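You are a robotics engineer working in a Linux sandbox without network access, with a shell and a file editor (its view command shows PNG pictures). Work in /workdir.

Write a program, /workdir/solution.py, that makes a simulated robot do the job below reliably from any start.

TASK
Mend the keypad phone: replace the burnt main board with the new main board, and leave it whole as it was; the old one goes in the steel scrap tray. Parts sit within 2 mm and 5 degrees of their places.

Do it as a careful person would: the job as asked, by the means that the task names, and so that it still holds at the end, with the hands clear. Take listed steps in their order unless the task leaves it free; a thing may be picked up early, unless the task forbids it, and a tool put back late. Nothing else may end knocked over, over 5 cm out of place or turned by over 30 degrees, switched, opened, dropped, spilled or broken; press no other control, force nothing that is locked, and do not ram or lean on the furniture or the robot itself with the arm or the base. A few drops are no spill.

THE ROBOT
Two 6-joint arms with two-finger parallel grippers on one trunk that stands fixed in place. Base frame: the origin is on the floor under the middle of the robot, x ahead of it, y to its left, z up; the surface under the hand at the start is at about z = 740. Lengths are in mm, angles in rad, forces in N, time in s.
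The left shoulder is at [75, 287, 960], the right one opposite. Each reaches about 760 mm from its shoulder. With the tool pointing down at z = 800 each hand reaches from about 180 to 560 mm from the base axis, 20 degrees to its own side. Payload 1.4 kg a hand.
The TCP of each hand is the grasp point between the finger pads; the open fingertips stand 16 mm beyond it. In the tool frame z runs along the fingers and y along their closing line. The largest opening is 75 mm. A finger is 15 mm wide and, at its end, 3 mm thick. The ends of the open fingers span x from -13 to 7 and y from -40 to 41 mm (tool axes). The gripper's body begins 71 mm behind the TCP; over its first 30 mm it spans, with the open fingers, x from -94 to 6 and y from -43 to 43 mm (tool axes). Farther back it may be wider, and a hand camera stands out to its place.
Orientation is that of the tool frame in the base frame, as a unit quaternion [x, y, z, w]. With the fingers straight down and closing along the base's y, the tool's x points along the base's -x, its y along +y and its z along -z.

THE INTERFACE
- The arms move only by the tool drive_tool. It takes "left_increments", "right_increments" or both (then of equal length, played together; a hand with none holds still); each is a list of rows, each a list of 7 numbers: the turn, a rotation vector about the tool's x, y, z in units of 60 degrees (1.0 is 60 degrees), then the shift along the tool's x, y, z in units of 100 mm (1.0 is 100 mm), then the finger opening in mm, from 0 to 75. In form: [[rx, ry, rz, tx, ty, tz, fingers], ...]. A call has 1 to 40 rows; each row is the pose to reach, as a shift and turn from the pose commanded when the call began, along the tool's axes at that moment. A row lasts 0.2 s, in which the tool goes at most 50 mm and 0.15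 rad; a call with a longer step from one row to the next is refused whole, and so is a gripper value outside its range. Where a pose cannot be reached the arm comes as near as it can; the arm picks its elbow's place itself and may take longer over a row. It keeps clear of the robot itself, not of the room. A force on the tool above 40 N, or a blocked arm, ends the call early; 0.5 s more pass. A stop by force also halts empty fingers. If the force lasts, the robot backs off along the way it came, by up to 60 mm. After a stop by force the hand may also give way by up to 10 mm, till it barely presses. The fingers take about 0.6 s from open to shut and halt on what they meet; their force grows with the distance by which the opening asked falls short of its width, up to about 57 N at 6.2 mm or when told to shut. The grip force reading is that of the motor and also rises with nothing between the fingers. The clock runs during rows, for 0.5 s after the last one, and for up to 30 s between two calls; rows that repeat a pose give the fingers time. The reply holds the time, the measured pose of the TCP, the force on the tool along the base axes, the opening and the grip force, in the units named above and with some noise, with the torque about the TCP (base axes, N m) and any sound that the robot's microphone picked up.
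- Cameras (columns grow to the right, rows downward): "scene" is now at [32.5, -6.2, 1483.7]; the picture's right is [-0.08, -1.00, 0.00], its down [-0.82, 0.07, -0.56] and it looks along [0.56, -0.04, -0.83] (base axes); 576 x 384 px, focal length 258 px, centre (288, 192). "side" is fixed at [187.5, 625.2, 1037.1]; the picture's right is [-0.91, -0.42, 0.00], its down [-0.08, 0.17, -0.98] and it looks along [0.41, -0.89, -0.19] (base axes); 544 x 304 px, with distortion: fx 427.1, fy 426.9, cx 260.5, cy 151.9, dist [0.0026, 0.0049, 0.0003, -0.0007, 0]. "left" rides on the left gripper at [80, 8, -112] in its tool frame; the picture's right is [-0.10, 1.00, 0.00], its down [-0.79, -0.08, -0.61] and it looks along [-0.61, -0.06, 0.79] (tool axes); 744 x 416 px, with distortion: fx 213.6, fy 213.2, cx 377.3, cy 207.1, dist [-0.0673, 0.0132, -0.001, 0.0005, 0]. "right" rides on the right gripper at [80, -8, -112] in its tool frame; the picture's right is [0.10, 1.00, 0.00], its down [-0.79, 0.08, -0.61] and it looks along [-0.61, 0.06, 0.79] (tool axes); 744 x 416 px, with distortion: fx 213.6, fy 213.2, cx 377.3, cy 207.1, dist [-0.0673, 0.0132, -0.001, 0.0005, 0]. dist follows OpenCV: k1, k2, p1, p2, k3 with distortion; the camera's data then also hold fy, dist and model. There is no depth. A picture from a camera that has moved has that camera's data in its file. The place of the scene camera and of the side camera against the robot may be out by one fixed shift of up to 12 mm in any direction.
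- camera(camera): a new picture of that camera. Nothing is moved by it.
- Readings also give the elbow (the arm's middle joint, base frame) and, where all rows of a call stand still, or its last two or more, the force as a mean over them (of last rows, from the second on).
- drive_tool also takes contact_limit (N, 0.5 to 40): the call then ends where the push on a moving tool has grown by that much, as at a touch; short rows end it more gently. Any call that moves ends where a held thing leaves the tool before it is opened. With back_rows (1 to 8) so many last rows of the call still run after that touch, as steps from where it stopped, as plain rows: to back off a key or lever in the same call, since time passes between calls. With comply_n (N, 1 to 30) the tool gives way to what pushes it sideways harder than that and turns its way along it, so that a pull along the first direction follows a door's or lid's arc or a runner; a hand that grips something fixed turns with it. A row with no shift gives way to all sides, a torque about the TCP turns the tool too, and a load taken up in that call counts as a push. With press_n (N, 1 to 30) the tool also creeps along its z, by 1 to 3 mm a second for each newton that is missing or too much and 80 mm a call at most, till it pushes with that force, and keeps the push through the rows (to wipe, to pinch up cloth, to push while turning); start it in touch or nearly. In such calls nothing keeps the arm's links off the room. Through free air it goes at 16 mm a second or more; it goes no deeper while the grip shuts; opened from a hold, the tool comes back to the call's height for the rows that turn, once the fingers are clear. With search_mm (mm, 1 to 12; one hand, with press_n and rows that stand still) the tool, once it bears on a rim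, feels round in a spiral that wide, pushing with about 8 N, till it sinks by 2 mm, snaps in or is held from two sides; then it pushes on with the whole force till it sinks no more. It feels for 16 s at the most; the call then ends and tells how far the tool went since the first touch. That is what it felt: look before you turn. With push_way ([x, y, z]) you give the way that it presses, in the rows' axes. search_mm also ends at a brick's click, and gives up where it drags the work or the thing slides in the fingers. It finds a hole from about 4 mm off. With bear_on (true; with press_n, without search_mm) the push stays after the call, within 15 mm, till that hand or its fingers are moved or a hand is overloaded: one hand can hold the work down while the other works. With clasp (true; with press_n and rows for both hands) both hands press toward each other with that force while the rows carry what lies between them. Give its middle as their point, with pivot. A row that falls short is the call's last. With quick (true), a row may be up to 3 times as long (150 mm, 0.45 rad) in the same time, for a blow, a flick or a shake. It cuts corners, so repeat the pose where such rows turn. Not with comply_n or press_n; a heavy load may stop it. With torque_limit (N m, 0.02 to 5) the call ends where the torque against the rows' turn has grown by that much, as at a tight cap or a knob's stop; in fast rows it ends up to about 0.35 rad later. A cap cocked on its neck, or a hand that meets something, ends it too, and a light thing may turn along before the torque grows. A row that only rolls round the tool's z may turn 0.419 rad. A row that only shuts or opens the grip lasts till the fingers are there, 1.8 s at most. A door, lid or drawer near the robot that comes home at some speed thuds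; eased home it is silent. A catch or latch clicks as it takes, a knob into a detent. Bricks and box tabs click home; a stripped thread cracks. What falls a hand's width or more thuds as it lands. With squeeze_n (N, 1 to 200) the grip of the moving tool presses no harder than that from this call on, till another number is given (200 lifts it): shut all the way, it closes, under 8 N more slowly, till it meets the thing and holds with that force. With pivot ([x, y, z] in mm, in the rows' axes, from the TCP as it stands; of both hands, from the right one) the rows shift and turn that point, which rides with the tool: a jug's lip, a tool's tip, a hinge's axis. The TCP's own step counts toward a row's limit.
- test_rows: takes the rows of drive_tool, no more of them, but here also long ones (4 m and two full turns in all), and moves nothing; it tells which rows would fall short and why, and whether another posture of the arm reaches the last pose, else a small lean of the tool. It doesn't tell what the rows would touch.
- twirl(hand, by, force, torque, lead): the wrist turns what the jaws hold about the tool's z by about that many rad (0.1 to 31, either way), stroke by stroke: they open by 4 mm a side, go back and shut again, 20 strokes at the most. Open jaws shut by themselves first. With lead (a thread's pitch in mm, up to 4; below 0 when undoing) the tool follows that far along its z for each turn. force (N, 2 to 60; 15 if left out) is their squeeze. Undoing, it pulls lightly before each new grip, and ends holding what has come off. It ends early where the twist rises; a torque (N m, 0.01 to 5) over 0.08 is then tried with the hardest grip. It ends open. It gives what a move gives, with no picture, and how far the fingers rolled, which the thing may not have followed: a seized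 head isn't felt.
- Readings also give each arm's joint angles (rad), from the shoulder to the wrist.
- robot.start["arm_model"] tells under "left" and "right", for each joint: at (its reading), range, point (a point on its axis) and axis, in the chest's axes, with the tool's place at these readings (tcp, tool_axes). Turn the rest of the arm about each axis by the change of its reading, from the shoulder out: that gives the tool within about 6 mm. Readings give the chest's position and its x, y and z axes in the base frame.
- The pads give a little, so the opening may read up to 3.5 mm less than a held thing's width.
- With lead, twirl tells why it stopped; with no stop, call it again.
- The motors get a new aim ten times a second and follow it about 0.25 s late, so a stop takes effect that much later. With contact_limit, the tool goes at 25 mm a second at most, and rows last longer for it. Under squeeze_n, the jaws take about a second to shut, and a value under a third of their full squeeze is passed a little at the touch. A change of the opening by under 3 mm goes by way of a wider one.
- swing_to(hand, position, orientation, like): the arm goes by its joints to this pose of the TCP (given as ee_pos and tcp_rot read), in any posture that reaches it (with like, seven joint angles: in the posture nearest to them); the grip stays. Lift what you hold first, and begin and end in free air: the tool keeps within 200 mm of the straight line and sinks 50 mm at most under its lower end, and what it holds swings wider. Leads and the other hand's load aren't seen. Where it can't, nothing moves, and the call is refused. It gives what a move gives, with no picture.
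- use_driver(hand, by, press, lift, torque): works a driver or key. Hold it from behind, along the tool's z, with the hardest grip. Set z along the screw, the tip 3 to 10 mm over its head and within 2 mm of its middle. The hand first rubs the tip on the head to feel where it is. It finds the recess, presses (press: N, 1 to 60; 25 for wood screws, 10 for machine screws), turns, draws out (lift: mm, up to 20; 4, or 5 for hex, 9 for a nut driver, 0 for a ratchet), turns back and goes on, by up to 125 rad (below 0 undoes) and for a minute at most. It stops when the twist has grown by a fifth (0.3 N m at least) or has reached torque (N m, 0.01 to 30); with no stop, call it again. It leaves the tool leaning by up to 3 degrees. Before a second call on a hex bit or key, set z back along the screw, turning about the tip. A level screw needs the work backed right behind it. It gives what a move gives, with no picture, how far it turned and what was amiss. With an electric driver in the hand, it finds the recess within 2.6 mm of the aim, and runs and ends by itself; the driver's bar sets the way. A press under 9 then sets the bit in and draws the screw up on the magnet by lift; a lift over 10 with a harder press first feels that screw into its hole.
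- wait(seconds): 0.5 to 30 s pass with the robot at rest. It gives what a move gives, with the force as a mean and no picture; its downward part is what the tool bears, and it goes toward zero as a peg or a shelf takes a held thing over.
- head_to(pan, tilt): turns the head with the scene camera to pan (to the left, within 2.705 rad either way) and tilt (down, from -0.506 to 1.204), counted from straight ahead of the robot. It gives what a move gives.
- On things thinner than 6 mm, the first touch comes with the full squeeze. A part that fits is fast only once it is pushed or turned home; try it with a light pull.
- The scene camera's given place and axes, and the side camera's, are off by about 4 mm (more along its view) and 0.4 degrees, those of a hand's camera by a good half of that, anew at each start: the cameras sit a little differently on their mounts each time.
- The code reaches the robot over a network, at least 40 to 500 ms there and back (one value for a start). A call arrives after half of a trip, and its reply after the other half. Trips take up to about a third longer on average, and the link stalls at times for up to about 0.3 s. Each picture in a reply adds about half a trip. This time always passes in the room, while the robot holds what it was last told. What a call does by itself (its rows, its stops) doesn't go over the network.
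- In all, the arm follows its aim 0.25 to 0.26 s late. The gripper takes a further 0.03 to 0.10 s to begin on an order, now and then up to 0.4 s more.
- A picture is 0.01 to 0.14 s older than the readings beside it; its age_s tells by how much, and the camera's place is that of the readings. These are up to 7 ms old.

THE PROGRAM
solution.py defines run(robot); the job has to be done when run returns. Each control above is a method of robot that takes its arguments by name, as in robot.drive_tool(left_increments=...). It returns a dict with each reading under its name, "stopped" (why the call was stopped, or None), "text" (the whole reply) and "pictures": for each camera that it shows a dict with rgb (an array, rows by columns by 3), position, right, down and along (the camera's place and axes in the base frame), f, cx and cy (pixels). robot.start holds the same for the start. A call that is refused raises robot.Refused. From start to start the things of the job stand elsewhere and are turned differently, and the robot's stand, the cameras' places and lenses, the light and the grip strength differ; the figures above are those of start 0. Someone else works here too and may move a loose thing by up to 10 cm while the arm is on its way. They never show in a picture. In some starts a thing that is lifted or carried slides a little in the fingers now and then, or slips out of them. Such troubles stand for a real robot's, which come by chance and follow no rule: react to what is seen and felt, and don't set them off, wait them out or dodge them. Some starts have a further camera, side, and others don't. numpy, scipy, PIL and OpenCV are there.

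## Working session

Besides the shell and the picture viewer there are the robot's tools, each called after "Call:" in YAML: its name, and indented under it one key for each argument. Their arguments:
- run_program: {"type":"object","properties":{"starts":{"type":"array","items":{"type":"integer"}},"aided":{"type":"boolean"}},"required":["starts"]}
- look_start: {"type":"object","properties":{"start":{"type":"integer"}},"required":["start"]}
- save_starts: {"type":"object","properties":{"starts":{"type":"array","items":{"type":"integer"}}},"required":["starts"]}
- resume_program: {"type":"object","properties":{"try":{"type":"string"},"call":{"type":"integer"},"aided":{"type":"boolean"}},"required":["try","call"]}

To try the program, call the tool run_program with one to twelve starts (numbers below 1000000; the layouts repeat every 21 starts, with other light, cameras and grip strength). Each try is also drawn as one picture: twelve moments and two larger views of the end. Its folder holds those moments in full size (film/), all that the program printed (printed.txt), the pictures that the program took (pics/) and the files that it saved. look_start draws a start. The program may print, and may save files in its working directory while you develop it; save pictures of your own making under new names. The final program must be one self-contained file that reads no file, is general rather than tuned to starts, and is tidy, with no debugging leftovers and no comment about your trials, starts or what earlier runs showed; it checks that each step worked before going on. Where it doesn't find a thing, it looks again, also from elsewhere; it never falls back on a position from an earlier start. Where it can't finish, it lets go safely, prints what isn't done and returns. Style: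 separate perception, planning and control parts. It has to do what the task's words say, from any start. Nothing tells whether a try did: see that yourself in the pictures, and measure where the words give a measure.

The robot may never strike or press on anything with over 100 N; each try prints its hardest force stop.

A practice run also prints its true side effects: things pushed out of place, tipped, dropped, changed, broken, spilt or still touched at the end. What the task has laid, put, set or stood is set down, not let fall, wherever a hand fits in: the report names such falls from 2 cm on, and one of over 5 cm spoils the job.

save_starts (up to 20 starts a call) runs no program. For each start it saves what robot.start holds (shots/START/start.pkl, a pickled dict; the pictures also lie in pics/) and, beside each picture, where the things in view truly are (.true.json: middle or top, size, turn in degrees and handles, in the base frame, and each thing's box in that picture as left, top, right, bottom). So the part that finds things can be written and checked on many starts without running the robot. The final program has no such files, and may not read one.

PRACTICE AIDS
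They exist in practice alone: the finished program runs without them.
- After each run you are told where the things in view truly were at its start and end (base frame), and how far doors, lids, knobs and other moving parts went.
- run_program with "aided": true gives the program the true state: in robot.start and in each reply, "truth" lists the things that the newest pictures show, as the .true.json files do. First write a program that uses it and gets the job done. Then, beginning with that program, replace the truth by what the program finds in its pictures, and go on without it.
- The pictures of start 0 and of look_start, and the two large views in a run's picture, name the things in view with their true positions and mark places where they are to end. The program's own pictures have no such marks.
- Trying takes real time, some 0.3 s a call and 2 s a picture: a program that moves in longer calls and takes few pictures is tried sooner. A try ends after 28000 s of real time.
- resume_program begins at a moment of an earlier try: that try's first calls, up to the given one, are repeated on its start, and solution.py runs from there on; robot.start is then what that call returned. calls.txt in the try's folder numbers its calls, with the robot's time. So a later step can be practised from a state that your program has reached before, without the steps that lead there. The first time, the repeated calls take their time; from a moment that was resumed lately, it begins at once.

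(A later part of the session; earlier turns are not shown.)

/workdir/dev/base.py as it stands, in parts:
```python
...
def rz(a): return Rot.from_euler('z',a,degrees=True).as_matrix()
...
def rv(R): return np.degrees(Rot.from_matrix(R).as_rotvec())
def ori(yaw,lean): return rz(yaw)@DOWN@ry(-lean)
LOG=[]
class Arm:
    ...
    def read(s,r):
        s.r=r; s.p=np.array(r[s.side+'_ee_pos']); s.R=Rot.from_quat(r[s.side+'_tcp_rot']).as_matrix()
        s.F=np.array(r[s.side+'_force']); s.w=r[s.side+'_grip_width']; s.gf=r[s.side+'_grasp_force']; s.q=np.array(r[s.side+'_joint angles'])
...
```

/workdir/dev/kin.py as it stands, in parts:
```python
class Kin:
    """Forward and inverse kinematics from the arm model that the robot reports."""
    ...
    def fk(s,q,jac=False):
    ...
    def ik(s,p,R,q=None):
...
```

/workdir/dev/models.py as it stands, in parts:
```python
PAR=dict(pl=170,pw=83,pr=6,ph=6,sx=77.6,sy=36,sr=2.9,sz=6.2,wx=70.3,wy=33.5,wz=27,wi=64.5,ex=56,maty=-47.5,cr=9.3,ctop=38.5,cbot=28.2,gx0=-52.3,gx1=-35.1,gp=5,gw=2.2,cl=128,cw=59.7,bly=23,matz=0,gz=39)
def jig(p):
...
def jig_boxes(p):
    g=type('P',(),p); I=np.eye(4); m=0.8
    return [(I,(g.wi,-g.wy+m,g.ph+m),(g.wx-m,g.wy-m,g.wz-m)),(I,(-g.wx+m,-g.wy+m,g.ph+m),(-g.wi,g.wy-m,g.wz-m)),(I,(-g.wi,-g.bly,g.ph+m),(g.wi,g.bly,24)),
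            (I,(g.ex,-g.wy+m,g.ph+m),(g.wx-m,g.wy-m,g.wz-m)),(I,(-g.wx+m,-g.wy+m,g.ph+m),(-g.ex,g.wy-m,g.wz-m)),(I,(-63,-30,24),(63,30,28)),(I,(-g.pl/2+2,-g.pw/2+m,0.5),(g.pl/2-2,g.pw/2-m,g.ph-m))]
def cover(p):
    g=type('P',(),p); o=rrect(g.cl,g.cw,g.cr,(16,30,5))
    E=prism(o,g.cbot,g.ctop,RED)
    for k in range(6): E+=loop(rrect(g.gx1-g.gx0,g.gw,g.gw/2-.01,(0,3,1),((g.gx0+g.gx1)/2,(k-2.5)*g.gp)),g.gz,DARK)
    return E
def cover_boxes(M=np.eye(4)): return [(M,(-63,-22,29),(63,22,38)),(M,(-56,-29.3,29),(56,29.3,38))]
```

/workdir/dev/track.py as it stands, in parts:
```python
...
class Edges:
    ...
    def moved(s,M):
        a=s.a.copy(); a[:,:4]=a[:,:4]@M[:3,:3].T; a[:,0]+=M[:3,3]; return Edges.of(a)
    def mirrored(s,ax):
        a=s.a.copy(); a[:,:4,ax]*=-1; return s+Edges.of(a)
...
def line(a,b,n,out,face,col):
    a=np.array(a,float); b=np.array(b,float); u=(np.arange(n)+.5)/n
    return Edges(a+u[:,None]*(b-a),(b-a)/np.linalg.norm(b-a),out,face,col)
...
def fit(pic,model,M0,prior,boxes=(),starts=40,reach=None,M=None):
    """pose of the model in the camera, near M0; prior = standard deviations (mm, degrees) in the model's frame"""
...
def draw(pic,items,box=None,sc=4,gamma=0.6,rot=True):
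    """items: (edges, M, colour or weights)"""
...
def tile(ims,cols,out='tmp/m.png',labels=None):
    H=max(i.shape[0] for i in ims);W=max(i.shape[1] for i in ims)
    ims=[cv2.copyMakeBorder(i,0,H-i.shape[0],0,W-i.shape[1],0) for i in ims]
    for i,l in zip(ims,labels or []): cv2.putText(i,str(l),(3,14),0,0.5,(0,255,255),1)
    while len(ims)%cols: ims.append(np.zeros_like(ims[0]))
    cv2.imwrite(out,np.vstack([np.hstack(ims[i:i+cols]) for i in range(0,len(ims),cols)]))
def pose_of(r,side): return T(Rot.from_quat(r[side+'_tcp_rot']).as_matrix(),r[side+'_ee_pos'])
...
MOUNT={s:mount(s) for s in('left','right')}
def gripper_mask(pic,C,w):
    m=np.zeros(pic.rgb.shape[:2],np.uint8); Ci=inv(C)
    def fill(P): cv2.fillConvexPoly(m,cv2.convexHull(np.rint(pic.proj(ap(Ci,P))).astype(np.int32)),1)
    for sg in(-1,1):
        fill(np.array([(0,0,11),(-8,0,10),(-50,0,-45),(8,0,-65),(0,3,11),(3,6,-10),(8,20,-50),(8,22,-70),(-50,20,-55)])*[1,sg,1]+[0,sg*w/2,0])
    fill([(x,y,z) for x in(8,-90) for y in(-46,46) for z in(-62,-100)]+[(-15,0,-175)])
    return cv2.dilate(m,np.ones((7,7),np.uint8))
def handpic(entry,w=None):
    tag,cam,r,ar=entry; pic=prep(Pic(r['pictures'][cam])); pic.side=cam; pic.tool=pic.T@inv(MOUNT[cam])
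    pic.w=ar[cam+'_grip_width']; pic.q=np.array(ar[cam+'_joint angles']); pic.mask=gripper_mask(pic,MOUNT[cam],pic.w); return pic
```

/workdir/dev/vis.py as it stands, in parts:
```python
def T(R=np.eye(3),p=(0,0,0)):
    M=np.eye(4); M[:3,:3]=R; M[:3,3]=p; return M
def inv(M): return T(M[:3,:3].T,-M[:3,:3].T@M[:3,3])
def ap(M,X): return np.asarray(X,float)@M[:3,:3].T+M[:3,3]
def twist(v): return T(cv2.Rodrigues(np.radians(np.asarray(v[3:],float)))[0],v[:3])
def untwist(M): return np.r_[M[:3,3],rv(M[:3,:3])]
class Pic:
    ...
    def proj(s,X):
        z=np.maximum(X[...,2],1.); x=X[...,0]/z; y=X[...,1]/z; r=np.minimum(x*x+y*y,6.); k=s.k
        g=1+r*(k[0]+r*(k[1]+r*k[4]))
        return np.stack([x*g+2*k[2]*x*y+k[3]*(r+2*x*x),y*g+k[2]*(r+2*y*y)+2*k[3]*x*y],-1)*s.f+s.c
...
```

```bash
cd /workdir; cat dev/e1.py dev/ba.py dev/mont.py dev/all.py; cat tmp/t10.py; ls runs/008_start1 runs/006_start1; cat runs/005_start1/printed.txt | cut -c1-250 | tail -30
```

```text
def play(A,poses,g=75):
    rows=[[*map(float,rv(A.cR.T@R)/60),*map(float,A.cR.T@(p-A.cp)/100),g] for p,R in poses]
    r=A.robot.drive_tool(**{A.side+'_increments':rows}); A.read(r); A.cp,A.cR=poses[-1]
    return r
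def run(robot):
    global print
    real=print; print=lambda *a,**k:None
    L=Arm(robot,'left'); R=Arm(robot,'right'); K=Kin(robot.start,'left')
    R.go([300,-250,950],ori(0,30))
    L.go([400,80,900],ori(-45,0))
    L.go([450,60,880],ori(-90,20))
    rng=np.random.default_rng(1)
    p0=np.array([507,10,840.]); R0=ori(-90,25); q0=K.ik(p0,R0,L.q[[0,1,3,4,5,6]])[0]
    d=np.array([4,13,15,10,8,5])*1e-3
    sg=np.array([1,1,-1,1,1,1]); sd=np.array([1,1,1,-1,1,1])
    def dith(k,decay,rep,sg):
        return [sg*d*k*a*(-1)**i for i,a in enumerate(decay) for _ in range(rep)]
    modes={
     'plain':[0*d]*3,
     'appr':[-sd*d*3*a for a in (1,1,1,.75,.5,.25,0,0)],
     'apprslow':[-sd*d*3*a for a in (1,1,*np.linspace(1,0,12),0)],
     'apprfast':[-sd*d*3*a for a in (1,1,1,0,0,0)],
     'd1':dith(2.5,np.linspace(1,0,16),1,sg),
     'd2':dith(2,np.linspace(1,0,12),2,sg),
     'd1b':dith(2.5,np.linspace(1,0,16),1,sd),
     'd1c':dith(4,np.linspace(1,0,30),1,sg),
     'd3':dith(1.6,np.linspace(1,0,10),3,sg),
    }
    for name,seq in modes.items():
        E=[];Q=[]
        for k in range(8):
            L.go(p0+rng.normal(size=3)*6,twist(np.r_[0,0,0,rng.normal(size=3)])[:3,:3]@R0,free=False)
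            p=p0+rng.normal(size=3)*2; q=K.ik(p,R0,q0)[0]
            play(L,[K.fk(q+x) for x in seq])
            E.append(np.r_[L.p-p,rv(L.R@R0.T)]); Q.append((K.ik(L.p,L.R,q)[0]-q)*1e3)
        real(name,'mean',np.mean(E,0),'sd',np.std(E,0),'q',np.mean(Q,0).round(0),np.std(Q,0).round(1))
from scipy.optimize import least_squares
def ba(V,P,keys,build,boxes,rounds=(3,2,1.5,1,1)):
    for reach in rounds:
        A=[]
        for pic,M,*_ in V:
            E=build(P); ok=visible(pic,E,M,boxes(P)); uv,n,pos,st,wt=measure(pic,E[ok],M,3)
            sc=st*np.exp(-0.5*(pos/reach)**2); k=sc.argmax(1); i=np.arange(len(k))
            A.append((ok,uv+n*pos[i,k][:,None],n,np.sqrt(wt*st[i,k])*(sc[i,k]>0.1)))
        p0=np.array([P[k] for k in keys],float)
        def res(x):
            E=build({**P,**dict(zip(keys,p0+x[:len(keys)]))}); r=[x[:len(keys)]*0.1]
            for (pic,M,*_),(ok,t,n,w),v in zip(V,A,x[len(keys):].reshape(-1,6)):
                r.append(((pic.proj(ap(M@twist(v),E.X[ok]))-t)*n).sum(1)*w); r.append(v*0.05)
            return np.concatenate(r)
        sp=np.zeros((len(res(np.zeros(len(keys)+6*len(V)))),len(keys)+6*len(V)),bool); sp[:,:len(keys)]=1; o=len(keys)
        for i,a in enumerate(A): m=a[0].sum()+6; sp[o:o+m,len(keys)+6*i:len(keys)+6*i+6]=1; o+=m
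        s=least_squares(res,np.zeros(len(keys)+6*len(V)),loss='soft_l1',f_scale=0.2*reach,max_nfev=8,jac_sparsity=sp,tr_options=dict(atol=1e-10,btol=1e-10))
        P={**P,**dict(zip(keys,p0+s.x[:len(keys)]))}
        for v,x in zip(V,s.x[len(keys):].reshape(-1,6)): v[1]=v[1]@twist(x)
    if 1: print(np.median(abs(s.fun[s.fun!=0])).round(3),{k:round(float(P[k]),2) for k in keys})
    return P
import sys,cv2,numpy as np,glob
def mont(files,out,cols=2,scale=1,rot=True,crop=None):
    ims=[]
    for f in files:
        im=cv2.imread(f)
        if crop: im=im[crop[1]:crop[3],crop[0]:crop[2]]
        if rot and ('left' in f or 'right' in f): im=im[::-1,::-1].copy()
        im=cv2.resize(im,None,fx=scale,fy=scale,interpolation=cv2.INTER_CUBIC)
        cv2.putText(im,f.split('/')[-1],(3,14),0,0.5,(0,255,255),1)
        ims.append(im)
    H=max(i.shape[0] for i in ims);W=max(i.shape[1] for i in ims)
    ims=[cv2.copyMakeBorder(i,0,H-i.shape[0],0,W-i.shape[1],0) for i in ims]
    while len(ims)%cols: ims.append(np.zeros_like(ims[0]))
    cv2.imwrite(out,np.vstack([np.hstack(ims[i:i+cols]) for i in range(0,len(ims),cols)]))
if __name__=='__main__':
    import argparse
    a=argparse.ArgumentParser(); a.add_argument('files',nargs='+'); a.add_argument('-o',default='tmp/m.png'); a.add_argument('-c',type=int,default=2); a.add_argument('-s',type=float,default=1); a.add_argument('--crop',type=int,nargs=4); a.add_argument('--norot',action='store_true')
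    a=a.parse_args(); mont(a.files,a.o,a.c,a.s,not a.norot,a.crop)
for _f in ('base','kin','vis','track'): exec(open(f'/workdir/dev/{_f}.py').read())
exec(open('/workdir/dev/models.py').read())
exec(open('/workdir/dev/ba.py').read())
exec(open('dev/all.py').read())
FP=dict(ax=6,ay=0,az=12,bx=-3,by=0,bz=12,cx=-38,cy=0,cz=-37,dx=5,dy=2.5,dz=14,ex=2,ey=10,ez=-8,fx=5,fy=25,fz=-52)
def fingers(p,w):
    g=type('P',(),p); A=(g.ax,g.ay,g.az);B=(g.bx,g.by,g.bz);C=(g.cx,g.cy,g.cz);D=(g.dx,g.dy,g.dz);E=(g.ex,g.ey,g.ez);F=(g.fx,g.fy,g.fz)
    e=line(A,B,5,(0,-1,0),None,DARK)+line(B,C,16,(0,-1,0),None,DARK)[:13]+line(D,E,12,(0,1,0),None,DARK)+line(E,F,16,(0,1,0),None,DARK)
    e+=line(A,D,3,(0.6,0,0.8),None,DARK)
    return e.moved(T(p=(0,w/2,0))).mirrored(1)
G=[]
log=pickle.load(open('runs/004_start1/log.pkl','rb')); l5=pickle.load(open('runs/005_start1/log.pkl','rb')); l6=pickle.load(open('runs/006_start1/log.pkl','rb'))
G.append([handpic(e) for e in (log[1],log[3],log[5],log[8],log[12],l6[2])])
G.append([handpic(pickle.load(open('runs/003_start0/log.pkl','rb'))[0])])
for i in range(20):
    st=pickle.load(open(f'shots/{i}/start.pkl','rb'))
    for s in('left','right'): G.append([handpic(('',s,st,st))])
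Ms=[]
for g in G:
    for p in g: p.mask=None
    f=fit(g[0],fingers(FP,g[0].w),inv(MOUNT[g[0].side]),[2,2,2,.3,.3,.3]); Ms.append(f.M)
keys=list(FP)
for reach in (3,2,1.5,1,1,.7):
    A=[]
    for g,M in zip(G,Ms):
        for pic in g:
            uv,n,pos,st,wt=measure(pic,fingers(FP,pic.w),M,4)
            sc=st*np.exp(-0.5*(pos/reach)**2); k=sc.argmax(1); i=np.arange(len(k))
            A.append((uv+n*pos[i,k][:,None],n,np.sqrt(st[i,k])*(sc[i,k]>0.1)*(2 if len(g)>1 else 1)))
    p0=np.array([FP[k] for k in keys],float); nk=len(keys)
    def res(x,sp=False):
        P=dict(zip(keys,p0+x[:nk])); r=[x[:nk]*0.05]; it=iter(A); S=[-np.ones(nk)]; E0=fingers(P,0).X; sg=np.repeat([1,-1],len(E0)//2)[:,None]*[0,.5,0]
        for j,(g,M,v) in enumerate(zip(G,Ms,x[nk:].reshape(-1,6))):
            M=M@twist(v)
            for pic in g:
                t,n,w=next(it); r.append(((pic.proj(ap(M,E0+sg*pic.w))-t)*n).sum(1)*w); S.append(np.full(len(w),j))
            r.append(untwist(inv(MOUNT[g[0].side])@inv(M))*[.2,.2,.15,1.5,1.5,1.5]); S.append(np.full(6,j))
        return np.concatenate(S if sp else r)
    x0=np.zeros(nk+6*len(G)); S=res(x0,True); sp=np.c_[np.ones((len(S),nk),bool),S[:,None]==np.repeat(np.arange(len(G)),6)]
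    s=least_squares(res,x0,loss='soft_l1',f_scale=0.2*reach,max_nfev=10,jac_sparsity=sp,tr_options=dict(atol=1e-10,btol=1e-10))
    FP=dict(zip(keys,p0+s.x[:nk])); Ms=[M@twist(v) for M,v in zip(Ms,s.x[nk:].reshape(-1,6))]
print(np.median(abs(s.fun)).round(3),{k:round(float(v),1) for k,v in FP.items()})
D=np.array([untwist(inv(MOUNT[g[0].side])@inv(M)) for g,M in zip(G,Ms)])
print('left',D[2::2].mean(0),D[2::2].std(0),'right',D[3::2].mean(0),D[3::2].std(0)); print(D[:6])
tile([draw(G[a][b],[(fingers(FP,G[a][b].w),Ms[a],(0,255,0))],box=(260,165,490,260),sc=3.5) for a,b in ((0,0),(0,1),(1,0),(7,0))],2)
runs/006_start1:
calls.txt
film
film.png
log.pkl
pics
printed.txt
solution.py

runs/008_start1:
calls.txt
film
film.png
pics
printed.txt
solution.py
 r t 1.9 cmd [ 300. -250.  950.] err [-0.2  0.5  1.4] rot [-0.1  0.1  0.1] F [-1.8  0.9 -0.2] w 75.3 0.0 q [ 0.25 -0.41  0.    2.3   0.74  1.7   0.22] 
[ 369.24  554.84 1132.8 ]
 l t 4.2 cmd [400.  80. 900.] err [1.  0.6 1.2] rot [-0.4 -0.1  0.5] F [ 1.6 -2.7  0.7] w 75.2 0.1 q [ 0.59  0.73  0.    1.15  1.26  1.57 -0.19] 
 l t 6.7 cmd [450.  60. 880.] err [-2.3  0.   1.8] rot [ 0.3  0.  -0. ] F [ 4.  -2.   0.9] w 75.2 0.0 q [ 0.53  0.68  0.    1.28  1.    1.28 -1.02] 
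 l t 8.4 cmd [511.5   4.  830. ] err [1.9 2.1 1.1] rot [-0.3 -0.8  0.3] F [-11.6   6.7  -0.3] w 75.2 0.0 q [ 0.55  1.18  0.    0.58  1.19  1.27 -1.01] 
 l t 10.5 cmd [511.5   4.  796. ] err [ 0.6  2.5 -3. ] rot [0.2 0.1 0.2] F [12.5 -7.5 -1.6] w 75.2 0.2 q [ 0.55  1.21  0.    0.67  1.09  1.27 -1.01] 
 r t 13.2 cmd [370. -30. 830.] err [-1.8 -3.3  2.5] rot [-0.3  0.1 -0.1] F [-3.8 -4.   1.9] w 75.3 0.0 q [ 0.85  0.33  0.    2.22 -0.07  2.03  0.51] 
 l t 14.7 cmd [511.5   4.  796. ] err [-0.7  2.  -4.6] rot [0.3 0.3 0.2] F [ 3.8 -2.5 -0.7] w 66.0 0.1 q [ 0.55  1.21  0.    0.68  1.08  1.27 -1.01] 
 l t 16.4 cmd [511.5   4.  796. ] err [-1.5  2.8 -4.2] rot [0.4 0.7 0.3] F [-5.1  2.4  0. ] w 59.1 50.9 q [ 0.55  1.21  0.    0.66  1.1   1.27 -1.01] 
 l t 17.9 cmd [511.5   4.  800. ] err [-1.7  2.8 -7.8] rot [0.4 0.9 0.1] F [-7.5  4.1 -1.5] w 59.1 50.9 q [ 0.55  1.22  0.    0.66  1.1   1.27 -1.01] 
   >> ['heard: pop']
 l t 18.8 cmd [511.5   4.  804. ] err [ -1.8   2.9 -11.4] rot [0.5 0.9 0.1] F [-7.8  4.3 -3.7] w 59.1 50.7 q [ 0.55  1.22  0.    0.64  1.11  1.27 -1.01] 
 l t 19.7 cmd [511.5   4.  808. ] err [ -2.3   2.4 -15.1] rot [0.5 1.  0.1] F [-4.9  3.7 -4.6] w 59.1 50.7 q [ 0.56  1.22  0.    0.64  1.12  1.27 -1.01] 
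 l t 21.1 cmd [511.5   4.  812. ] err [ -2.2   3.2 -18.7] rot [0.7 1.  0.1] F [-14.1   8.1  -4.8] w 59.1 50.7 q [ 0.55  1.23  0.    0.63  1.13  1.27 -1.01] 
 l t 22.0 cmd [511.5   4.  816. ] err [ -2.7   2.3 -21.5] rot [ 0.8  1.1 -0. ] F [-7.7  3.6 -5.2] w 59.1 51.3 q [ 0.56  1.23  0.    0.62  1.13  1.27 -1.01] 
 l t 22.9 cmd [511.5   4.  820. ] err [ -2.2   2.2 -24.5] rot [ 1.   1.1 -0. ] F [ 1.1 -0.8 -7.4] w 59.1 50.6 q [ 0.56  1.24  0.    0.6   1.15  1.27 -1.01] 
 l t 24.3 cmd [511.5   4.  824. ] err [ -1.7   1.2 -27.1] rot [ 1.   1.2 -0.1] F [12.6 -6.5 -9.3] w 59.1 50.7 q [ 0.56  1.25  0.    0.56  1.17  1.27 -1.01] 
 l t 25.3 cmd [511.5   4.  828. ] err [ -2.    2.2 -31. ] rot [1.1 1.2 0. ] F [-5.3  2.  -9. ] w 59.1 51.0 q [ 0.56  1.25  0.    0.56  1.17  1.28 -1.01] 
 l t 26.3 cmd [511.5   4.  832. ] err [ -1.    1.3 -34.1] rot [ 1.1  1.4 -0. ] F [  6.5  -4.4 -10.1] w 59.1 51.3 q [ 0.56  1.27  0.    0.52  1.2   1.28 -1.01] 
 l t 27.6 cmd [511.5   4.  836. ] err [  0.5   0.9 -13.1] rot [0.6 0.6 0. ] F [ 3.1 -1.4 -1.1] w 59.1 50.5 q [ 0.56  1.25  0.    0.47  1.25  1.28 -1.01] 
```

View /workdir/start0/pics/000_scene.png

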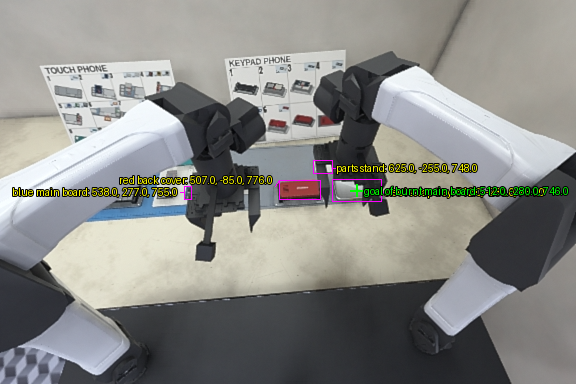

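```bash
cd /workdir; ls runs/006_start1/pics; cat runs/006_start1/calls.txt | cut -c1-150; cat runs/006_start1/solution.py | sed -n '/^def run/,$p'; cat runs/005_start1/solution.py | sed -n '/^def run/,$p'; python3 -c "
import pickle
l=pickle.load(open('runs/006_start1/log.pkl','rb'))
print([(e[0],e[1]) for e in l])"
```

```text
038_left.json
038_left.png
041_left.json
041_left.png
043_left.json
043_left.png
045_left.json
045_left.png
048_left.json
048_left.png
050_left.json
050_left.png
052_left.json
052_left.png
055_left.json
055_left.png
057_left.json
057_left.png
059_left.json
059_left.png
061_left.json
061_left.png
067_right.json
067_right.png
069_right.json
069_right.png
1 1.9 s drive_tool
2 4.2 s drive_tool
3 6.7 s drive_tool
4 8.2 s drive_tool
5 8.4 s camera
6 10.3 s drive_tool
7 10.5 s camera
8 13.0 s drive_tool
9 13.2 s camera
10 14.3 s drive_tool
11 16.1 s drive_tool
12 16.3 s camera
13 16.6 s camera
14 17.6 s drive_tool
15 18.5 s drive_tool
16 19.4 s drive_tool
17 19.6 s camera
18 20.7 s drive_tool
19 21.6 s drive_tool
20 22.5 s drive_tool
21 22.7 s camera
22 23.7 s drive_tool
23 24.6 s drive_tool
24 25.5 s drive_tool
25 25.7 s camera
26 26.8 s drive_tool
27 27.9 s drive_tool
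28 30.2 s drive_tool
29 32.1 s drive_tool
30 33.2 s drive_tool
31 35.0 s drive_tool
32 35.2 s camera
33 36.8 s drive_tool
34 37.0 s camera
35 38.6 s drive_tool
36 38.8 s camera
37 40.9 s drive_tool
38 41.1 s camera
39 42.1 s drive_tool
40 42.3 s camera
41 43.5 s drive_tool
42 43.8 s camera
43 45.5 s drive_tool
44 45.7 s camera
45 49.0 s drive_tool
46 49.2 s camera
47 51.2 s drive_tool
48 51.4 s camera
49 52.6 s drive_tool
50 52.8 s camera
51 54.0 s drive_tool
52 54.2 s camera
53 56.6 s drive_tool
54 59.1 s drive_tool
55 61.4 s drive_tool
56 61.6 s camera
57 62.7 s drive_tool
58 62.9 s camera
def run(robot):
    L=Arm(robot,'left'); R=Arm(robot,'right')
    L.g=50
    L.go(L.cp+[0,0,10])
    R.go([300,-250,900],ori(0,30))
    L.go([400,130,830])
    L.go([400,130,775])
    L.go([400,130,752],step=5,free=False); snap(robot,'left','put',L)
    L.go(g=75,hold=2,free=False);  snap(robot,'left','put',L)
    L.go([400,130,850]);  snap(robot,'left','put',L)
    for p,Q in [([511,4,830],ori(-91,20)),([511,-15,815],ori(-91,20)),([511,-50,815],ori(-91,30)),([460,-5,820],ori(-91,5)),([440,10,815],ori(90,-20)),([500,30,825],ori(-30,20)),([520,30,820],ori(0,25)),([550,30,815],ori(0,35)),([510,30,810],ori(0,45))]:
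        if Q[1,0]<-0.5: continue
        L.go(p,Q); snap(robot,'left','c',L)
    L.go([450,250,880],ori(0,20))
    R.go([450,-60,880],ori(45,20))
    for p,Q in [([507,15,830],ori(90,25)),([507,40,815],ori(90,30))]:
        R.go(p,Q); snap(robot,'right','c',R)
def run(robot):
    L=Arm(robot,'left'); R=Arm(robot,'right')
    s=robot.start['pictures']['side']
    R.go([300,-250,950],ori(0,30))
    p=np.array(s['position'])+200*np.array(s['along']); print(p)
    L.go([400,80,900],ori(-45,0))
    L.go([450,60,880],ori(-90,20))
    L.go([511.5,4,830],ori(-91.3,20)); snap(robot,'left','c',L)
    L.go([511.5,4,796],ori(-91.3,20),step=8); snap(robot,'left','c',L)
    R.go([370,-30,830],ori(10,45)); snap(robot,'right','obs',R)
    L.go(g=66);L.go(g=50,hold=3); snap(robot,'left','c',L); snap(robot,'right','obs',R)
    for k in range(10):
        L.go(L.cp+[0,0,4],free=False)
        if k%3==2: snap(robot,'right','obs',R)
    snap(robot,'left','c',L)
[('put', 'left'), ('put', 'left'), ('put', 'left'), ('c', 'left'), ('c', 'left'), ('c', 'left'), ('c', 'left'), ('c', 'left'), ('c', 'left'), ('c', 'left'), ('c', 'left'), ('c', 'right'), ('c', 'right')]
```

```bash
cd /workdir; cat > tmp/u1.py <<'E'
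exec(open('dev/all.py').read())
import pickle
P=pickle.load(open('tmp/ba2.pkl','rb')); print(type(P))
l=pickle.load(open('runs/006_start1/log.pkl','rb'))
ims=[]
for e in [l[3],l[4],l[7],l[8],l[10],l[11]]:
    pic=handpic(e); J=T(rz(-90),[507,15,742]); M=inv(pic.T)@J
    uv=pic.proj(ap(M,[[x,y,z] for x in(-90,90) for y in(-45,45) for z in (0,40)])); lo=np.maximum(uv.min(0)-10,0).astype(int); hi=np.minimum(uv.max(0)+10,[744,416]).astype(int)
    ims.append(draw(pic,[],box=(*lo,*hi),sc=min(640/(hi[0]-lo[0]),480/(hi[1]-lo[1])),gamma=0.7))
tile(ims,3)
E
python3 tmp/u1.py
```

```text
<class 'tuple'>
```

View /workdir/tmp/m.png

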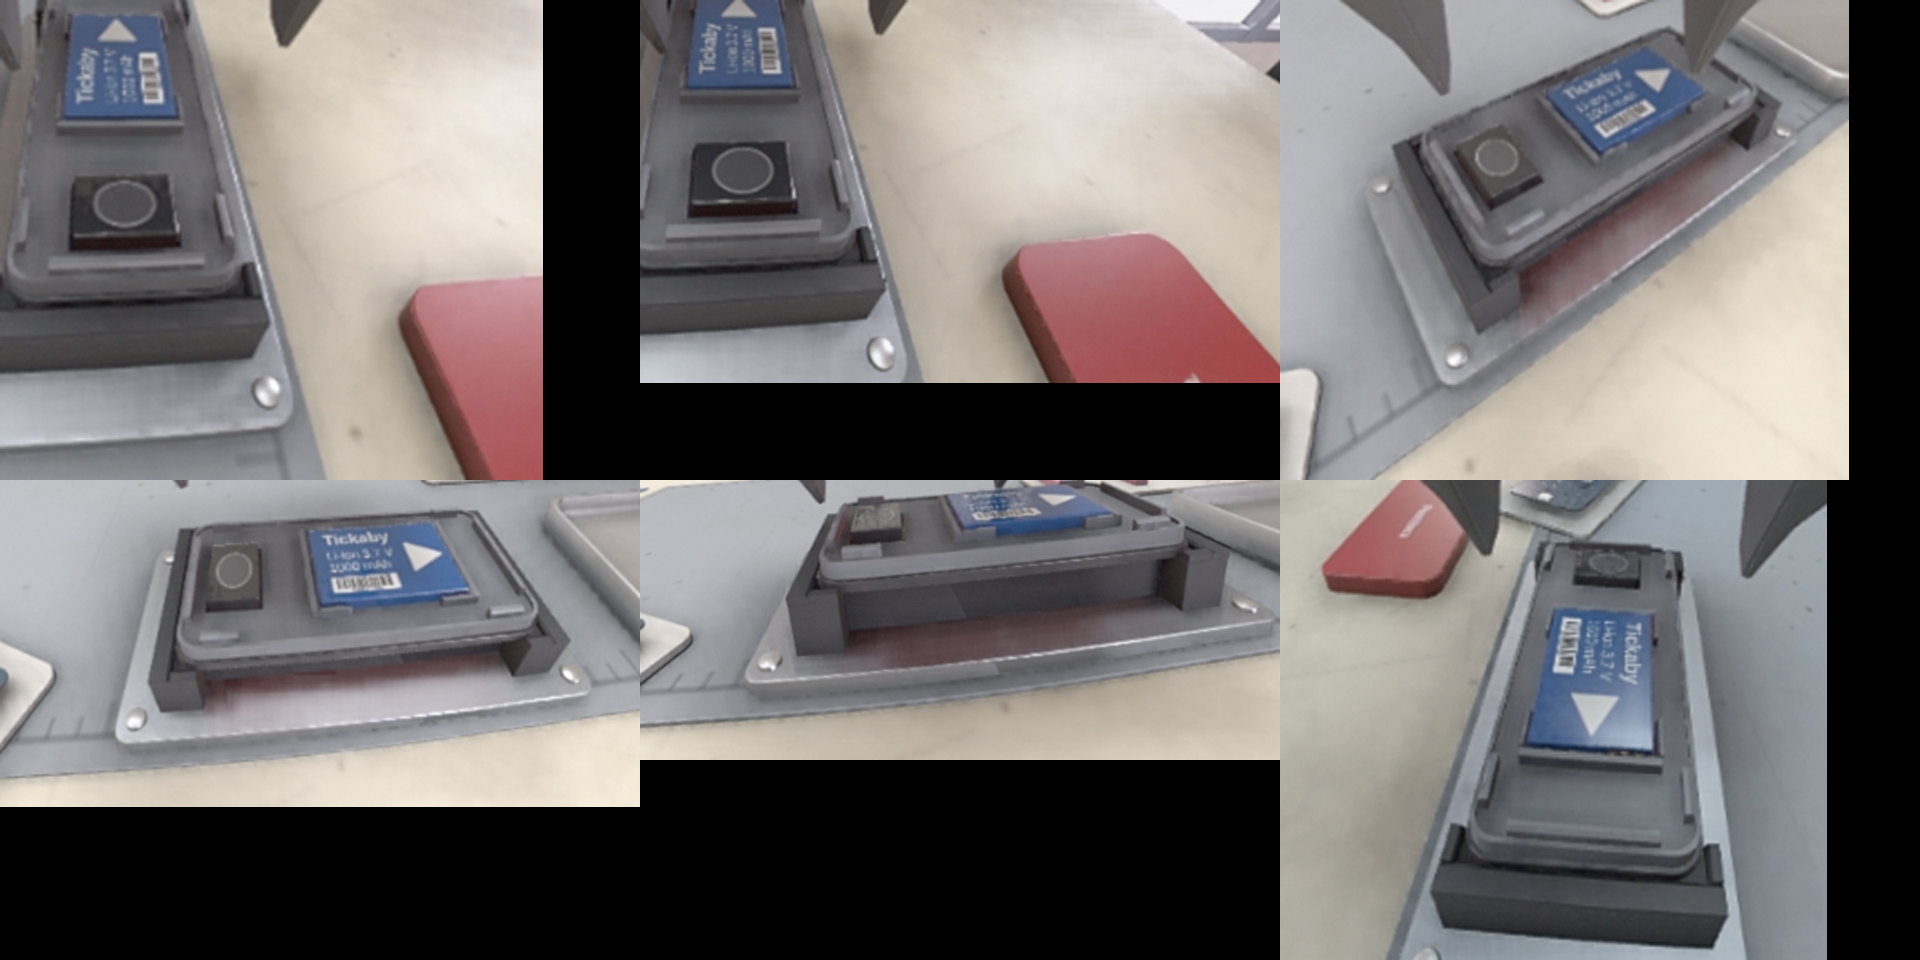

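```bash
cd /workdir; cat >> dev/models.py <<'E'
PAR.update(pl=170,pw=83.6,pr=6.3,ph=5.1,sx=77.6,sy=36.1,sr=2.9,sz=4.9,wx=70.4,wy=33.5,wz=26.5,maty=-47.2,matz=-1.5,cr=9.1,ctop=38.4,cbot=28,gx0=-52.4,gx1=-35.1,cw=59.7)
def fingers(w):
    A,B,C,D,E,F=(5.1,0.4,15.6),(-7.1,0.1,13.8),(-48.6,2.0,-34.1),(6.0,2.9,15.1),(6.2,7.6,-12.4),(6.5,19.4,-41.4)
    e=line(A,B,5,(0,-1,0),None,DARK)+line(B,C,16,(0,-1,0),None,DARK)[:13]+line(D,E,12,(0,1,0),None,DARK)+line(E,F,16,(0,1,0),None,DARK)
    e+=line(A,D,3,(0.6,0,0.8),None,DARK)
    return e.moved(T(p=(0,w/2,0))).mirrored(1)
def calib(pic):
    m=pic.mask; pic.mask=None; f=fit(pic,fingers(pic.w),inv(MOUNT[pic.side]),[2,1.2,2.5,.15,.15,.15]); pic.mask=m; return f
E
cat > tmp/u2.py <<'E'
exec(open('dev/all.py').read())
l=pickle.load(open('runs/004_start1/log.pkl','rb'))
st=pickle.load(open('shots/1/start.pkl','rb')); K=Kin(st,'left')
J=T(rz(-90),[507,15,742]); D=[]
pics=[handpic(e) for e in l if e[0]!='n' and e[1]=='left']
C=[]
for p in pics:
    f=calib(p); C.append(untwist(inv(MOUNT['left'])@inv(f.M)))
C=np.array(C); print(np.median(C,0),C.std(0)); Cm=MOUNT['left']@twist(np.median(C,0))
for p in pics:
    tool=T(twist([0,0,0,.9,5,1.4])[:3,:3]@p.tool[:3,:3],p.tool[:3,3]+[-1,12,-10])
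    f=fit(p,jig(PAR)+cover(PAR),inv(tool@Cm)@J,[6,6,6,2,2,2],jig_boxes(PAR)+cover_boxes(),starts=100)
    W=J@inv(f.M)@inv(Cm); q=K.ik(p.tool[:3,3],p.tool[:3,:3],p.q[K.idx])[0]; q2=K.ik(W[:3,3],W[:3,:3],q)[0]
    print('%.2f'%f.score,p.tool[:3,3].round(0),'dp',W[:3,3]-p.tool[:3,3],rv(W[:3,:3]@p.tool[:3,:3].T),'tool',rv(p.tool[:3,:3].T@W[:3,:3]),'dq',((q2-q)*1e3).round(0),'qerr',((q-p.q[K.idx])*1e3).round(0))
E
python3 tmp/u2.py
```

```text
[ 0.21 -1.46  3.69  0.07  0.01  0.05] [0.04 0.07 0.39 0.02 0.01 0.02]
0.92 [399.  80. 899.] dp [-1.11 13.03 -5.36] [1.35 3.73 2.43] tool [ 3.73  1.35 -2.43] dq [-34.  42. -41.  65. -21.   8.] qerr [ 1.  3. -7.  1. -1.  3.]
0.91 [400.  79. 899.] dp [-1.82 13.25 -5.45] [1.17 3.69 2.33] tool [ 3.69  1.18 -2.32] dq [-34.  35. -31.  59. -23.   6.] qerr [ 1.  1. -6.  2. -3.  2.]
0.86 [508.  13. 852.] dp [-2.06 12.46 -6.95] [0.84 4.51 1.35] tool [ 3.52  0.86 -3.13] dq [ -27.   77. -124.  122.  -26.    2.] qerr [ 3.  2. -9.  3. -2.  3.]
0.87 [507.  13. 820.] dp [-1.7  13.73 -6.38] [0.73 4.72 1.27] tool [ 3.73  0.74 -3.15] dq [ -31.   71. -116.  124.  -30.   -3.] qerr [ 2.  1. -6. -0. -2.  2.]
0.92 [507. -21. 824.] dp [-0.02 15.8  -7.64] [1.07 4.97 1.22] tool [ 3.71  1.09 -3.53] dq [ -34.   87. -147.  146.  -31.   -6.] qerr [ 5. -0. -5.  2. -2.  1.]
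0.84 [508.  46. 828.] dp [-2.26 12.28 -6.19] [0.37 4.66 1.48] tool [ 3.85  0.36 -3.03] dq [ -30.   72. -114.  117.  -31.    0.] qerr [ 2.  3. -6.  3. -2.  2.]
0.92 [471.  13. 832.] dp [-0.52 15.23 -6.86] [1.22 4.25 1.96] tool [ 3.91  1.21 -2.57] dq [ -33.   74. -114.  112.  -26.    3.] qerr [ 3.  3. -9.  4. -3.  1.]
0.82 [519.  -1. 827.] dp [ -1.8   13.12 -10.17] [0.66 4.9  0.61] tool [ 3.11  3.03 -2.46] dq [-30.  59. -87. 109. -38.  -5.] qerr [-1.  2. -6.  1. -1.  1.]
0.86 [441.  -1. 833.] dp [ 2.39 15.25 -4.  ] [0.03 4.87 1.96] tool [-0.13  4.86 -2.  ] dq [ -45.   90. -147.  127.  -48.  -10.] qerr [-0.  3. -7.  2. -0.  0.]
0.86 [480.  59. 827.] dp [-0.54 11.14 -5.75] [-0.43  4.63  1.77] tool [ 0.13  4.63 -1.8 ] dq [-35.  68. -99. 100. -45.   0.] qerr [ 0.  2. -2.  1. -0.  2.]
0.79 [520.  40. 827.] dp [  3.81  14.17 -15.87] [-0.24  4.76 -0.1 ] tool [ 0.2   4.76 -0.08] dq [-47.  43. -49.  69. -69. -10.] qerr [ 0. -1. -2.  0. -0.  1.]
0.67 [485.  39. 812.] dp [  6.05  14.84 -15.86] [ 0.26  4.93 -0.41] tool [0.1  4.93 0.44] dq [-55.  37. -45.  72. -78. -15.] qerr [ 1. -1.  1. -4. -0.  0.]
0.68 [472. -27. 814.] dp [  6.63  16.95 -15.65] [0.86 4.93 0.16] tool [-0.74  4.93  0.52] dq [-52.  39. -45.  71. -68. -16.] qerr [ 0. -0. -2.  0. -1. -1.]
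```

```bash
cd /workdir; cat > dev/hand.py <<'E'
DEAD=np.array([4,13,15,10,8,5])*1e-3*[1,1,-1,1,1,1]
def between(A,B,u):
    return T(cv2.Rodrigues(cv2.Rodrigues(B[:3,:3]@A[:3,:3].T)[0]*u)[0]@A[:3,:3],A[:3,3]+u*(B[:3,3]-A[:3,3]))
def up(M,dz): return T(p=(0,0,dz))@M
def shift(M,d): return T(p=d)@M
def pk(x): return np.array2string(np.asarray(x,float),precision=1,floatmode='fixed',separator=' ')
class Hand:
    def __init__(s,robot,side,model):
        s.robot=robot; s.side=side; s.kin=Kin(model,side); s.take(robot.start); s.cmd=s.read.copy(); s.g=75. if s.w>73 else max(s.w-10,0)
        s.dp=np.zeros(3); s.dR=np.eye(3); s.C=MOUNT[side]; s.verbose=True
    def take(s,r):
        s.r=r; s.read=pose_of(r,s.side); s.F=np.array(r[s.side+'_force']); s.w=r[s.side+'_grip_width']; s.gf=r[s.side+'_grasp_force']; s.q=np.array(r[s.side+'_joint angles'])[s.kin.idx]
    def true(s,M=None):
        M=s.read if M is None else M
        return T(s.dR@M[:3,:3],M[:3,3]+s.dp)
    def asread(s,W): return T(s.dR.T@W[:3,:3],W[:3,3]-s.dp)
    def learn(s,pic,W): s.dp=W[:3,3]-pic.tool[:3,3]; s.dR=W[:3,:3]@pic.tool[:3,:3].T
    def play(s,poses,g=None,tag='',**kw):
        g=s.g if g is None else g
        for i in range(0,len(poses),40):
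            part=poses[i:i+40]; ci=inv(s.cmd)
            rows=[[*map(float,rv((ci@P)[:3,:3])/60),*map(float,(ci@P)[:3,3]/100),float(g)] for P in part]
            r=s.robot.drive_tool(**{s.side+'_increments':rows},**kw); s.take(r); s.cmd=part[-1].copy(); s.g=g
            extra=[l for l in r['text'].split('\n') if not l.startswith(('left','right','clock','chest','head'))]
            if s.verbose or extra: print(tag,s.side[0],'t',r['clock'],'at',pk(s.true()[:3,3]),'lag',pk(s.read[:3,3]-s.cmd[:3,3]),'F',pk(s.F),'w',s.w,s.gf,r['stopped'] or '',extra or '')
            if r['stopped'] or 'short' in r['text']: s.cmd=s.read.copy(); break
        return r
    def line(s,*goals,step=30,ang=0.1):
        P=[];A=s.cmd
        for W in goals:
            B=s.asread(W); n=max(1,int(np.ceil(max(np.linalg.norm(B[:3,3]-A[:3,3])/step,np.linalg.norm(np.radians(rv(B[:3,:3]@A[:3,:3].T)))/ang))))
            P+=[between(A,B,k/n) for k in range(1,n+1)]; A=B
        return P
    def go(s,*goals,g=None,step=30,ang=0.1,hold=0,tag='',**kw):
        P=s.line(*goals,step=step,ang=ang) if goals else [s.cmd]
        return s.play(P+[P[-1]]*hold,g,tag,**kw)
    def dither(s,M,k=2.5,n=16):
        q=s.kin.ik(M[:3,3],M[:3,:3],s.q)[0]; P=[]
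        for i,a in enumerate(np.linspace(1,0,n)):
            p,R=s.kin.fk(q+DEAD*k*a*(-1)**i); P.append(T(R,p))
        return P[:-1]+[M]
    def settle(s,W,k=2.5,n=16,g=None,step=30,tag=''):
        P=s.line(W,step=step); return s.play(P+s.dither(P[-1],k,n),g,tag)
    def look(s,tag=''):
        r=s.robot.camera(camera=s.side); e=(tag,s.side,r,s.r); LOG.append(e); pickle.dump(LOG,open('log.pkl','wb'))
        pic=handpic(e); s.read=pic.tool; pic.truth=r.get('truth'); return pic
    def calibrate(s,pic):
        f=calib(pic); s.C=inv(f.M); print('mount',untwist(inv(MOUNT[s.side])@s.C),'%.2f'%f.score)
    def find(s,pic,model,P,prior,boxes=(),tag='',starts=60):
        f=fit(pic,model,inv(s.true(pic.tool)@s.C)@P,prior,boxes,starts=starts); return f
    def fix(s,pic,model,P,prior,boxes=(),tag='',starts=60):
        f=s.find(pic,model,P,prior,boxes,starts=starts); W=P@inv(f.M)@inv(s.C); old=s.true(pic.tool); s.learn(pic,W)
        if s.verbose: print('  fix',tag,'%.2f'%f.score,'n',f.n,'jump',pk(W[:3,3]-old[:3,3]),pk(rv(W[:3,:3]@old[:3,:3].T)),'sd',pk(f.sd*10))
        return f
def err(W,G): return np.r_[W[:3,3]-G[:3,3],rv(W[:3,:3]@G[:3,:3].T)]
TIP=np.array([4,0,15.5])
def grasp(P,yaw,lean,tip):
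    R=ori(yaw,lean); return P@T(R,np.array(tip,float)-R@TIP)
def save(**k): pickle.dump(k,open('state.pkl','wb'))
E
python3 - <<'E'
import re
s=open('/workdir/dev/track.py').read()
s=s.replace("[(0,0,11),(-8,0,10),(-50,0,-45),(8,0,-65),(0,3,11),(3,6,-10),(8,20,-50),(8,22,-70),(-50,20,-55)]","[(5.1,0.2,15.6),(-7.1,0,13.8),(-49,1,-34),(8,0,-65),(6,2.9,15.1),(6.2,7.6,-12.4),(6.5,19.4,-41.4),(8,22,-70),(-50,20,-55)]")
s=s.replace("return cv2.dilate(m,np.ones((7,7),np.uint8))","return cv2.dilate(m,np.ones((9,9),np.uint8))")
open('/workdir/dev/track.py','w').write(s)
E
cat > dev/all.py <<'E'
for _f in ('base','kin','vis','track','models','hand','ba'): exec(open(f'/workdir/dev/{_f}.py').read())
E
cat > dev/e2.py <<'E'
def run(robot):
    st=pickle.load(open('/workdir/shots/5/start.pkl','rb'))
    L=Hand(robot,'left',st); R=Hand(robot,'right',st); J=T(rz(-90),[507,115,742])
    R.go(T(ori(0,30),[300,-250,950]))
    L.go(T(ori(-45,0),[400,130,900]),grasp(J,0,10,[0,0,100]))
    pic=L.look(); L.calibrate(pic); M=jig(PAR)+cover(PAR); B=jig_boxes(PAR)+cover_boxes()
    L.fix(pic,M,J,[8,8,8,3,3,3],B,starts=300)
    L.go(g=10,hold=2)
    for lean in (0,10,20,30,45):
        L.go(grasp(J,0,lean,[15,0,55])); L.fix(L.look(),M,J,[3,3,3,1,1,1],B)
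        L.go(grasp(J,0,lean,[15,0,39-18]),step=4,hold=2); pic=L.look('touch'); L.fix(pic,M,J,[3,3,3,1,1,1],B)
        W=inv(J)@L.true(); n=W[2,:3]; print('LEAN',lean,'down in tool',-n,'support',W[2,3]-39,'model',(TIP@-n))
        L.go(grasp(J,0,lean,[15,0,55]))
    L.go(grasp(J,0,10,[0,0,55]),g=70)
    G=grasp(J,0,10,[0,0,42])
    for k in range(4):
        L.settle(G); L.fix(L.look(),M,J,[2,2,2,1,1,1],B); print('err',pk(err(L.true(),G)))
E
cat > dev/mk.sh <<'E'
#!/bin/sh
cd /workdir/dev; cat base.py kin.py vis.py track.py models.py hand.py "$@" > ../solution.py
E
chmod +x dev/mk.sh; dev/mk.sh e2.py
```

```text
(no output)
```

Call:
run_program:
  starts: [5]
  aided: true

```text
start 5: the program ran to its end; ended at 54 s after 38 calls; force stops 0; side effects: none; picture: runs/009_start5/film.png
truly, at the start (base frame, mm): new main board middle [479.0, 274.0, 758.0], turned -94.0 degrees; front shell middle [507.0, 115.0, 769.0], turned -90.0 degrees; red back cover middle [507.0, 115.0, 776.0], turned -90.0 degrees; scrap top [512.0, -80.0, 746.0], turned -90.0 degrees; parts stand middle [479.0, 274.0, 748.0], turned -94.0 degrees; steel scrap tray middle [512.0, -80.0, 751.0], turned -90.0 degrees; blue main board middle [538.0, 477.0, 755.0], turned -90.0 degrees; parts stand middle [625.0, -55.0, 748.0], turned -90.0 degrees; white speaker cover middle [612.0, 489.0, 752.0], turned -90.0 degrees; black phone battery middle [538.0, 559.0, 757.0], turned -90.0 degrees
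truly, at the end (base frame, mm): new main board middle [479.0, 274.0, 758.0], turned -94.0 degrees; front shell middle [507.0, 115.0, 769.0], turned -90.0 degrees; red back cover middle [507.0, 115.0, 776.0], turned -90.0 degrees; scrap top [512.0, -80.0, 746.0], turned -90.0 degrees; parts stand middle [479.0, 274.0, 748.0], turned -94.0 degrees; steel scrap tray middle [512.0, -80.0, 751.0], turned -90.0 degrees; parts stand middle [625.0, -55.0, 748.0], turned -90.0 degrees; leaflet middle [855.0, 121.0, 873.0], turned -89.0 degrees; blue main board middle [538.0, 477.0, 755.0], turned -90.0 degrees; white speaker cover middle [612.0, 489.0, 752.0], turned -90.0 degrees; parts stand middle [610.0, 525.0, 748.0], turned -90.0 degrees; black phone battery middle [538.0, 559.0, 757.0], turned -90.0 degrees
-3.1] F [-9.3  4.5 -0.3] w 10.1 0.1  
 l t 20.0 at [506.1 101.8 809.8] lag [-0.9  0.3 -3.1] F [-6.4  2.1  0.5] w 10.1 0.1  
  fix  0.92 n 300 jump [-0.1  0.7 -1.4] [ 0.4 -0.2  0.1] sd [1.0 0.8 1.8 1.2 1.5 0.7]
 l t 23.0 at [507.8 100.0 796.0] lag [ 0.8 -1.5 17.1] F [ 2.3 -0.6  5.7] w 10.1 0.2  
  fix  0.95 n 274 jump [0.3 0.5 1.1] [-0.2 -0.0  0.0] sd [0.9 0.8 1.7 1.1 1.4 0.7]
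LEAN 20 down in tool [ 0.34 -0.01  0.94] support 16.589806354165262 model 15.932826094317953
 l t 24.2 at [501.6 104.4 807.7] lag [-5.4  2.9 -5.2] F [-0.9 -0.2 -2.7] w 10.1 0.0  
 l t 25.2 at [504.9 104.2 809.6] lag [-2.1 -0.1 -2.8] F [-0.4 -0.5 -0.3] w 10.1 0.0  
  fix  0.89 n 259 jump [-0.7 -0.5 -1.7] [ 0.2 -0.0  0.1] sd [1.5 0.9 1.7 1.2 1.7 0.8]
 l t 28.2 at [507.5 102.8 795.7] lag [ 0.5 -1.5 17.3] F [-3.6  0.8  7.1] w 10.1 0.1  
  fix  0.88 n 244 jump [0.4 0.3 0.8] [ 0.1 -0.1  0.1] sd [1.1 1.1 1.6 1.2 1.5 0.9]
LEAN 30 down in tool [ 0.5  -0.01  0.87] support 16.184454132011524 model 15.428538714683409
 l t 29.4 at [503.7 105.0 806.4] lag [-3.3  0.7 -6.0] F [ 8.4 -1.6 -2.9] w 10.1 0.1  
 l t 30.6 at [507.9 107.5 810.4] lag [ 0.9 -0.7 -0.4] F [ 6.8 -0.5 -0.7] w 10.1 0.0  
  fix  0.88 n 210 jump [-1.1 -1.1 -1.7] [0.3 0.1 0.2] sd [1.3 1.4 1.2 1.3 1.2 1.3]
 l t 33.6 at [515.3 101.8 794.4] lag [ 8.3 -6.3 17.6] F [-1.7 -0.5  4.0] w 10.1 0.0  
  fix  0.75 n 251 jump [0.8 0.0 0.7] [ 0.1 -0.3  0.2] sd [0.9 1.2 1.1 1.0 1.0 1.1]
LEAN 45 down in tool [ 0.73 -0.04  0.68] support 14.960309738090245 model 13.47674549157755
 l t 34.9 at [502.6 106.6 805.8] lag [-4.4 -1.5 -5.0] F [ 1.4 -0.5 -2.2] w 10.1 0.0  
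 l t 36.9 at [507.2 114.3 815.7] lag [0.2 0.6 2.8] F [ 6.7 -1.4 -0.4] w 70.3 0.1  
 l t 40.8 at [508.2 112.8 801.8] lag [ 1.2 -0.9  1.9] F [-4.0  1.5  1.0] w 70.3 0.0  
  fix  0.93 n 387 jump [0.8 0.6 1.3] [-0.4  0.6 -0.8] sd [0.7 0.8 1.6 1.2 1.1 0.7]
err [ 2.2 -1.8  3.6 -0.6  0.4 -0.8]
 l t 45.1 at [507.0 114.5 799.1] lag [-0.0  0.7 -0.9] F [-9.0  2.9  0.1] w 70.3 0.0  
  fix  0.91 n 384 jump [-0.2 -0.4 -0.1] [-0.0 -0.1 -0.0] sd [0.7 0.8 1.5 1.2 1.1 0.7]
err [ 0.0 -1.2 -0.7 -0.1 -0.1  0.1]
 l t 49.4 at [506.8 114.3 798.9] lag [-0.2  0.6 -1.1] F [0.3 0.1 0.5] w 70.3 0.0  
  fix  0.92 n 383 jump [ 0.4  1.2 -0.3] [0.0 0.1 0.2] sd [0.7 0.8 1.5 1.2 1.1 0.7]
err [ 0.5  0.4 -0.9  0.1  0.2  0.3]
 l t 53.6 at [507.0 114.4 798.4] lag [ 0.0  0.7 -1.6] F [ 2.0 -0.4 -0.8] w 70.3 0.1  
  fix  0.92 n 382 jump [-0.1 -0.2  0.0] [-0.0 -0.0 -0.0] sd [0.7 0.8 1.5 1.2 1.1 0.7]
err [ 0.4 -0.8 -1.1 -0.0  0.0  0.1]
```

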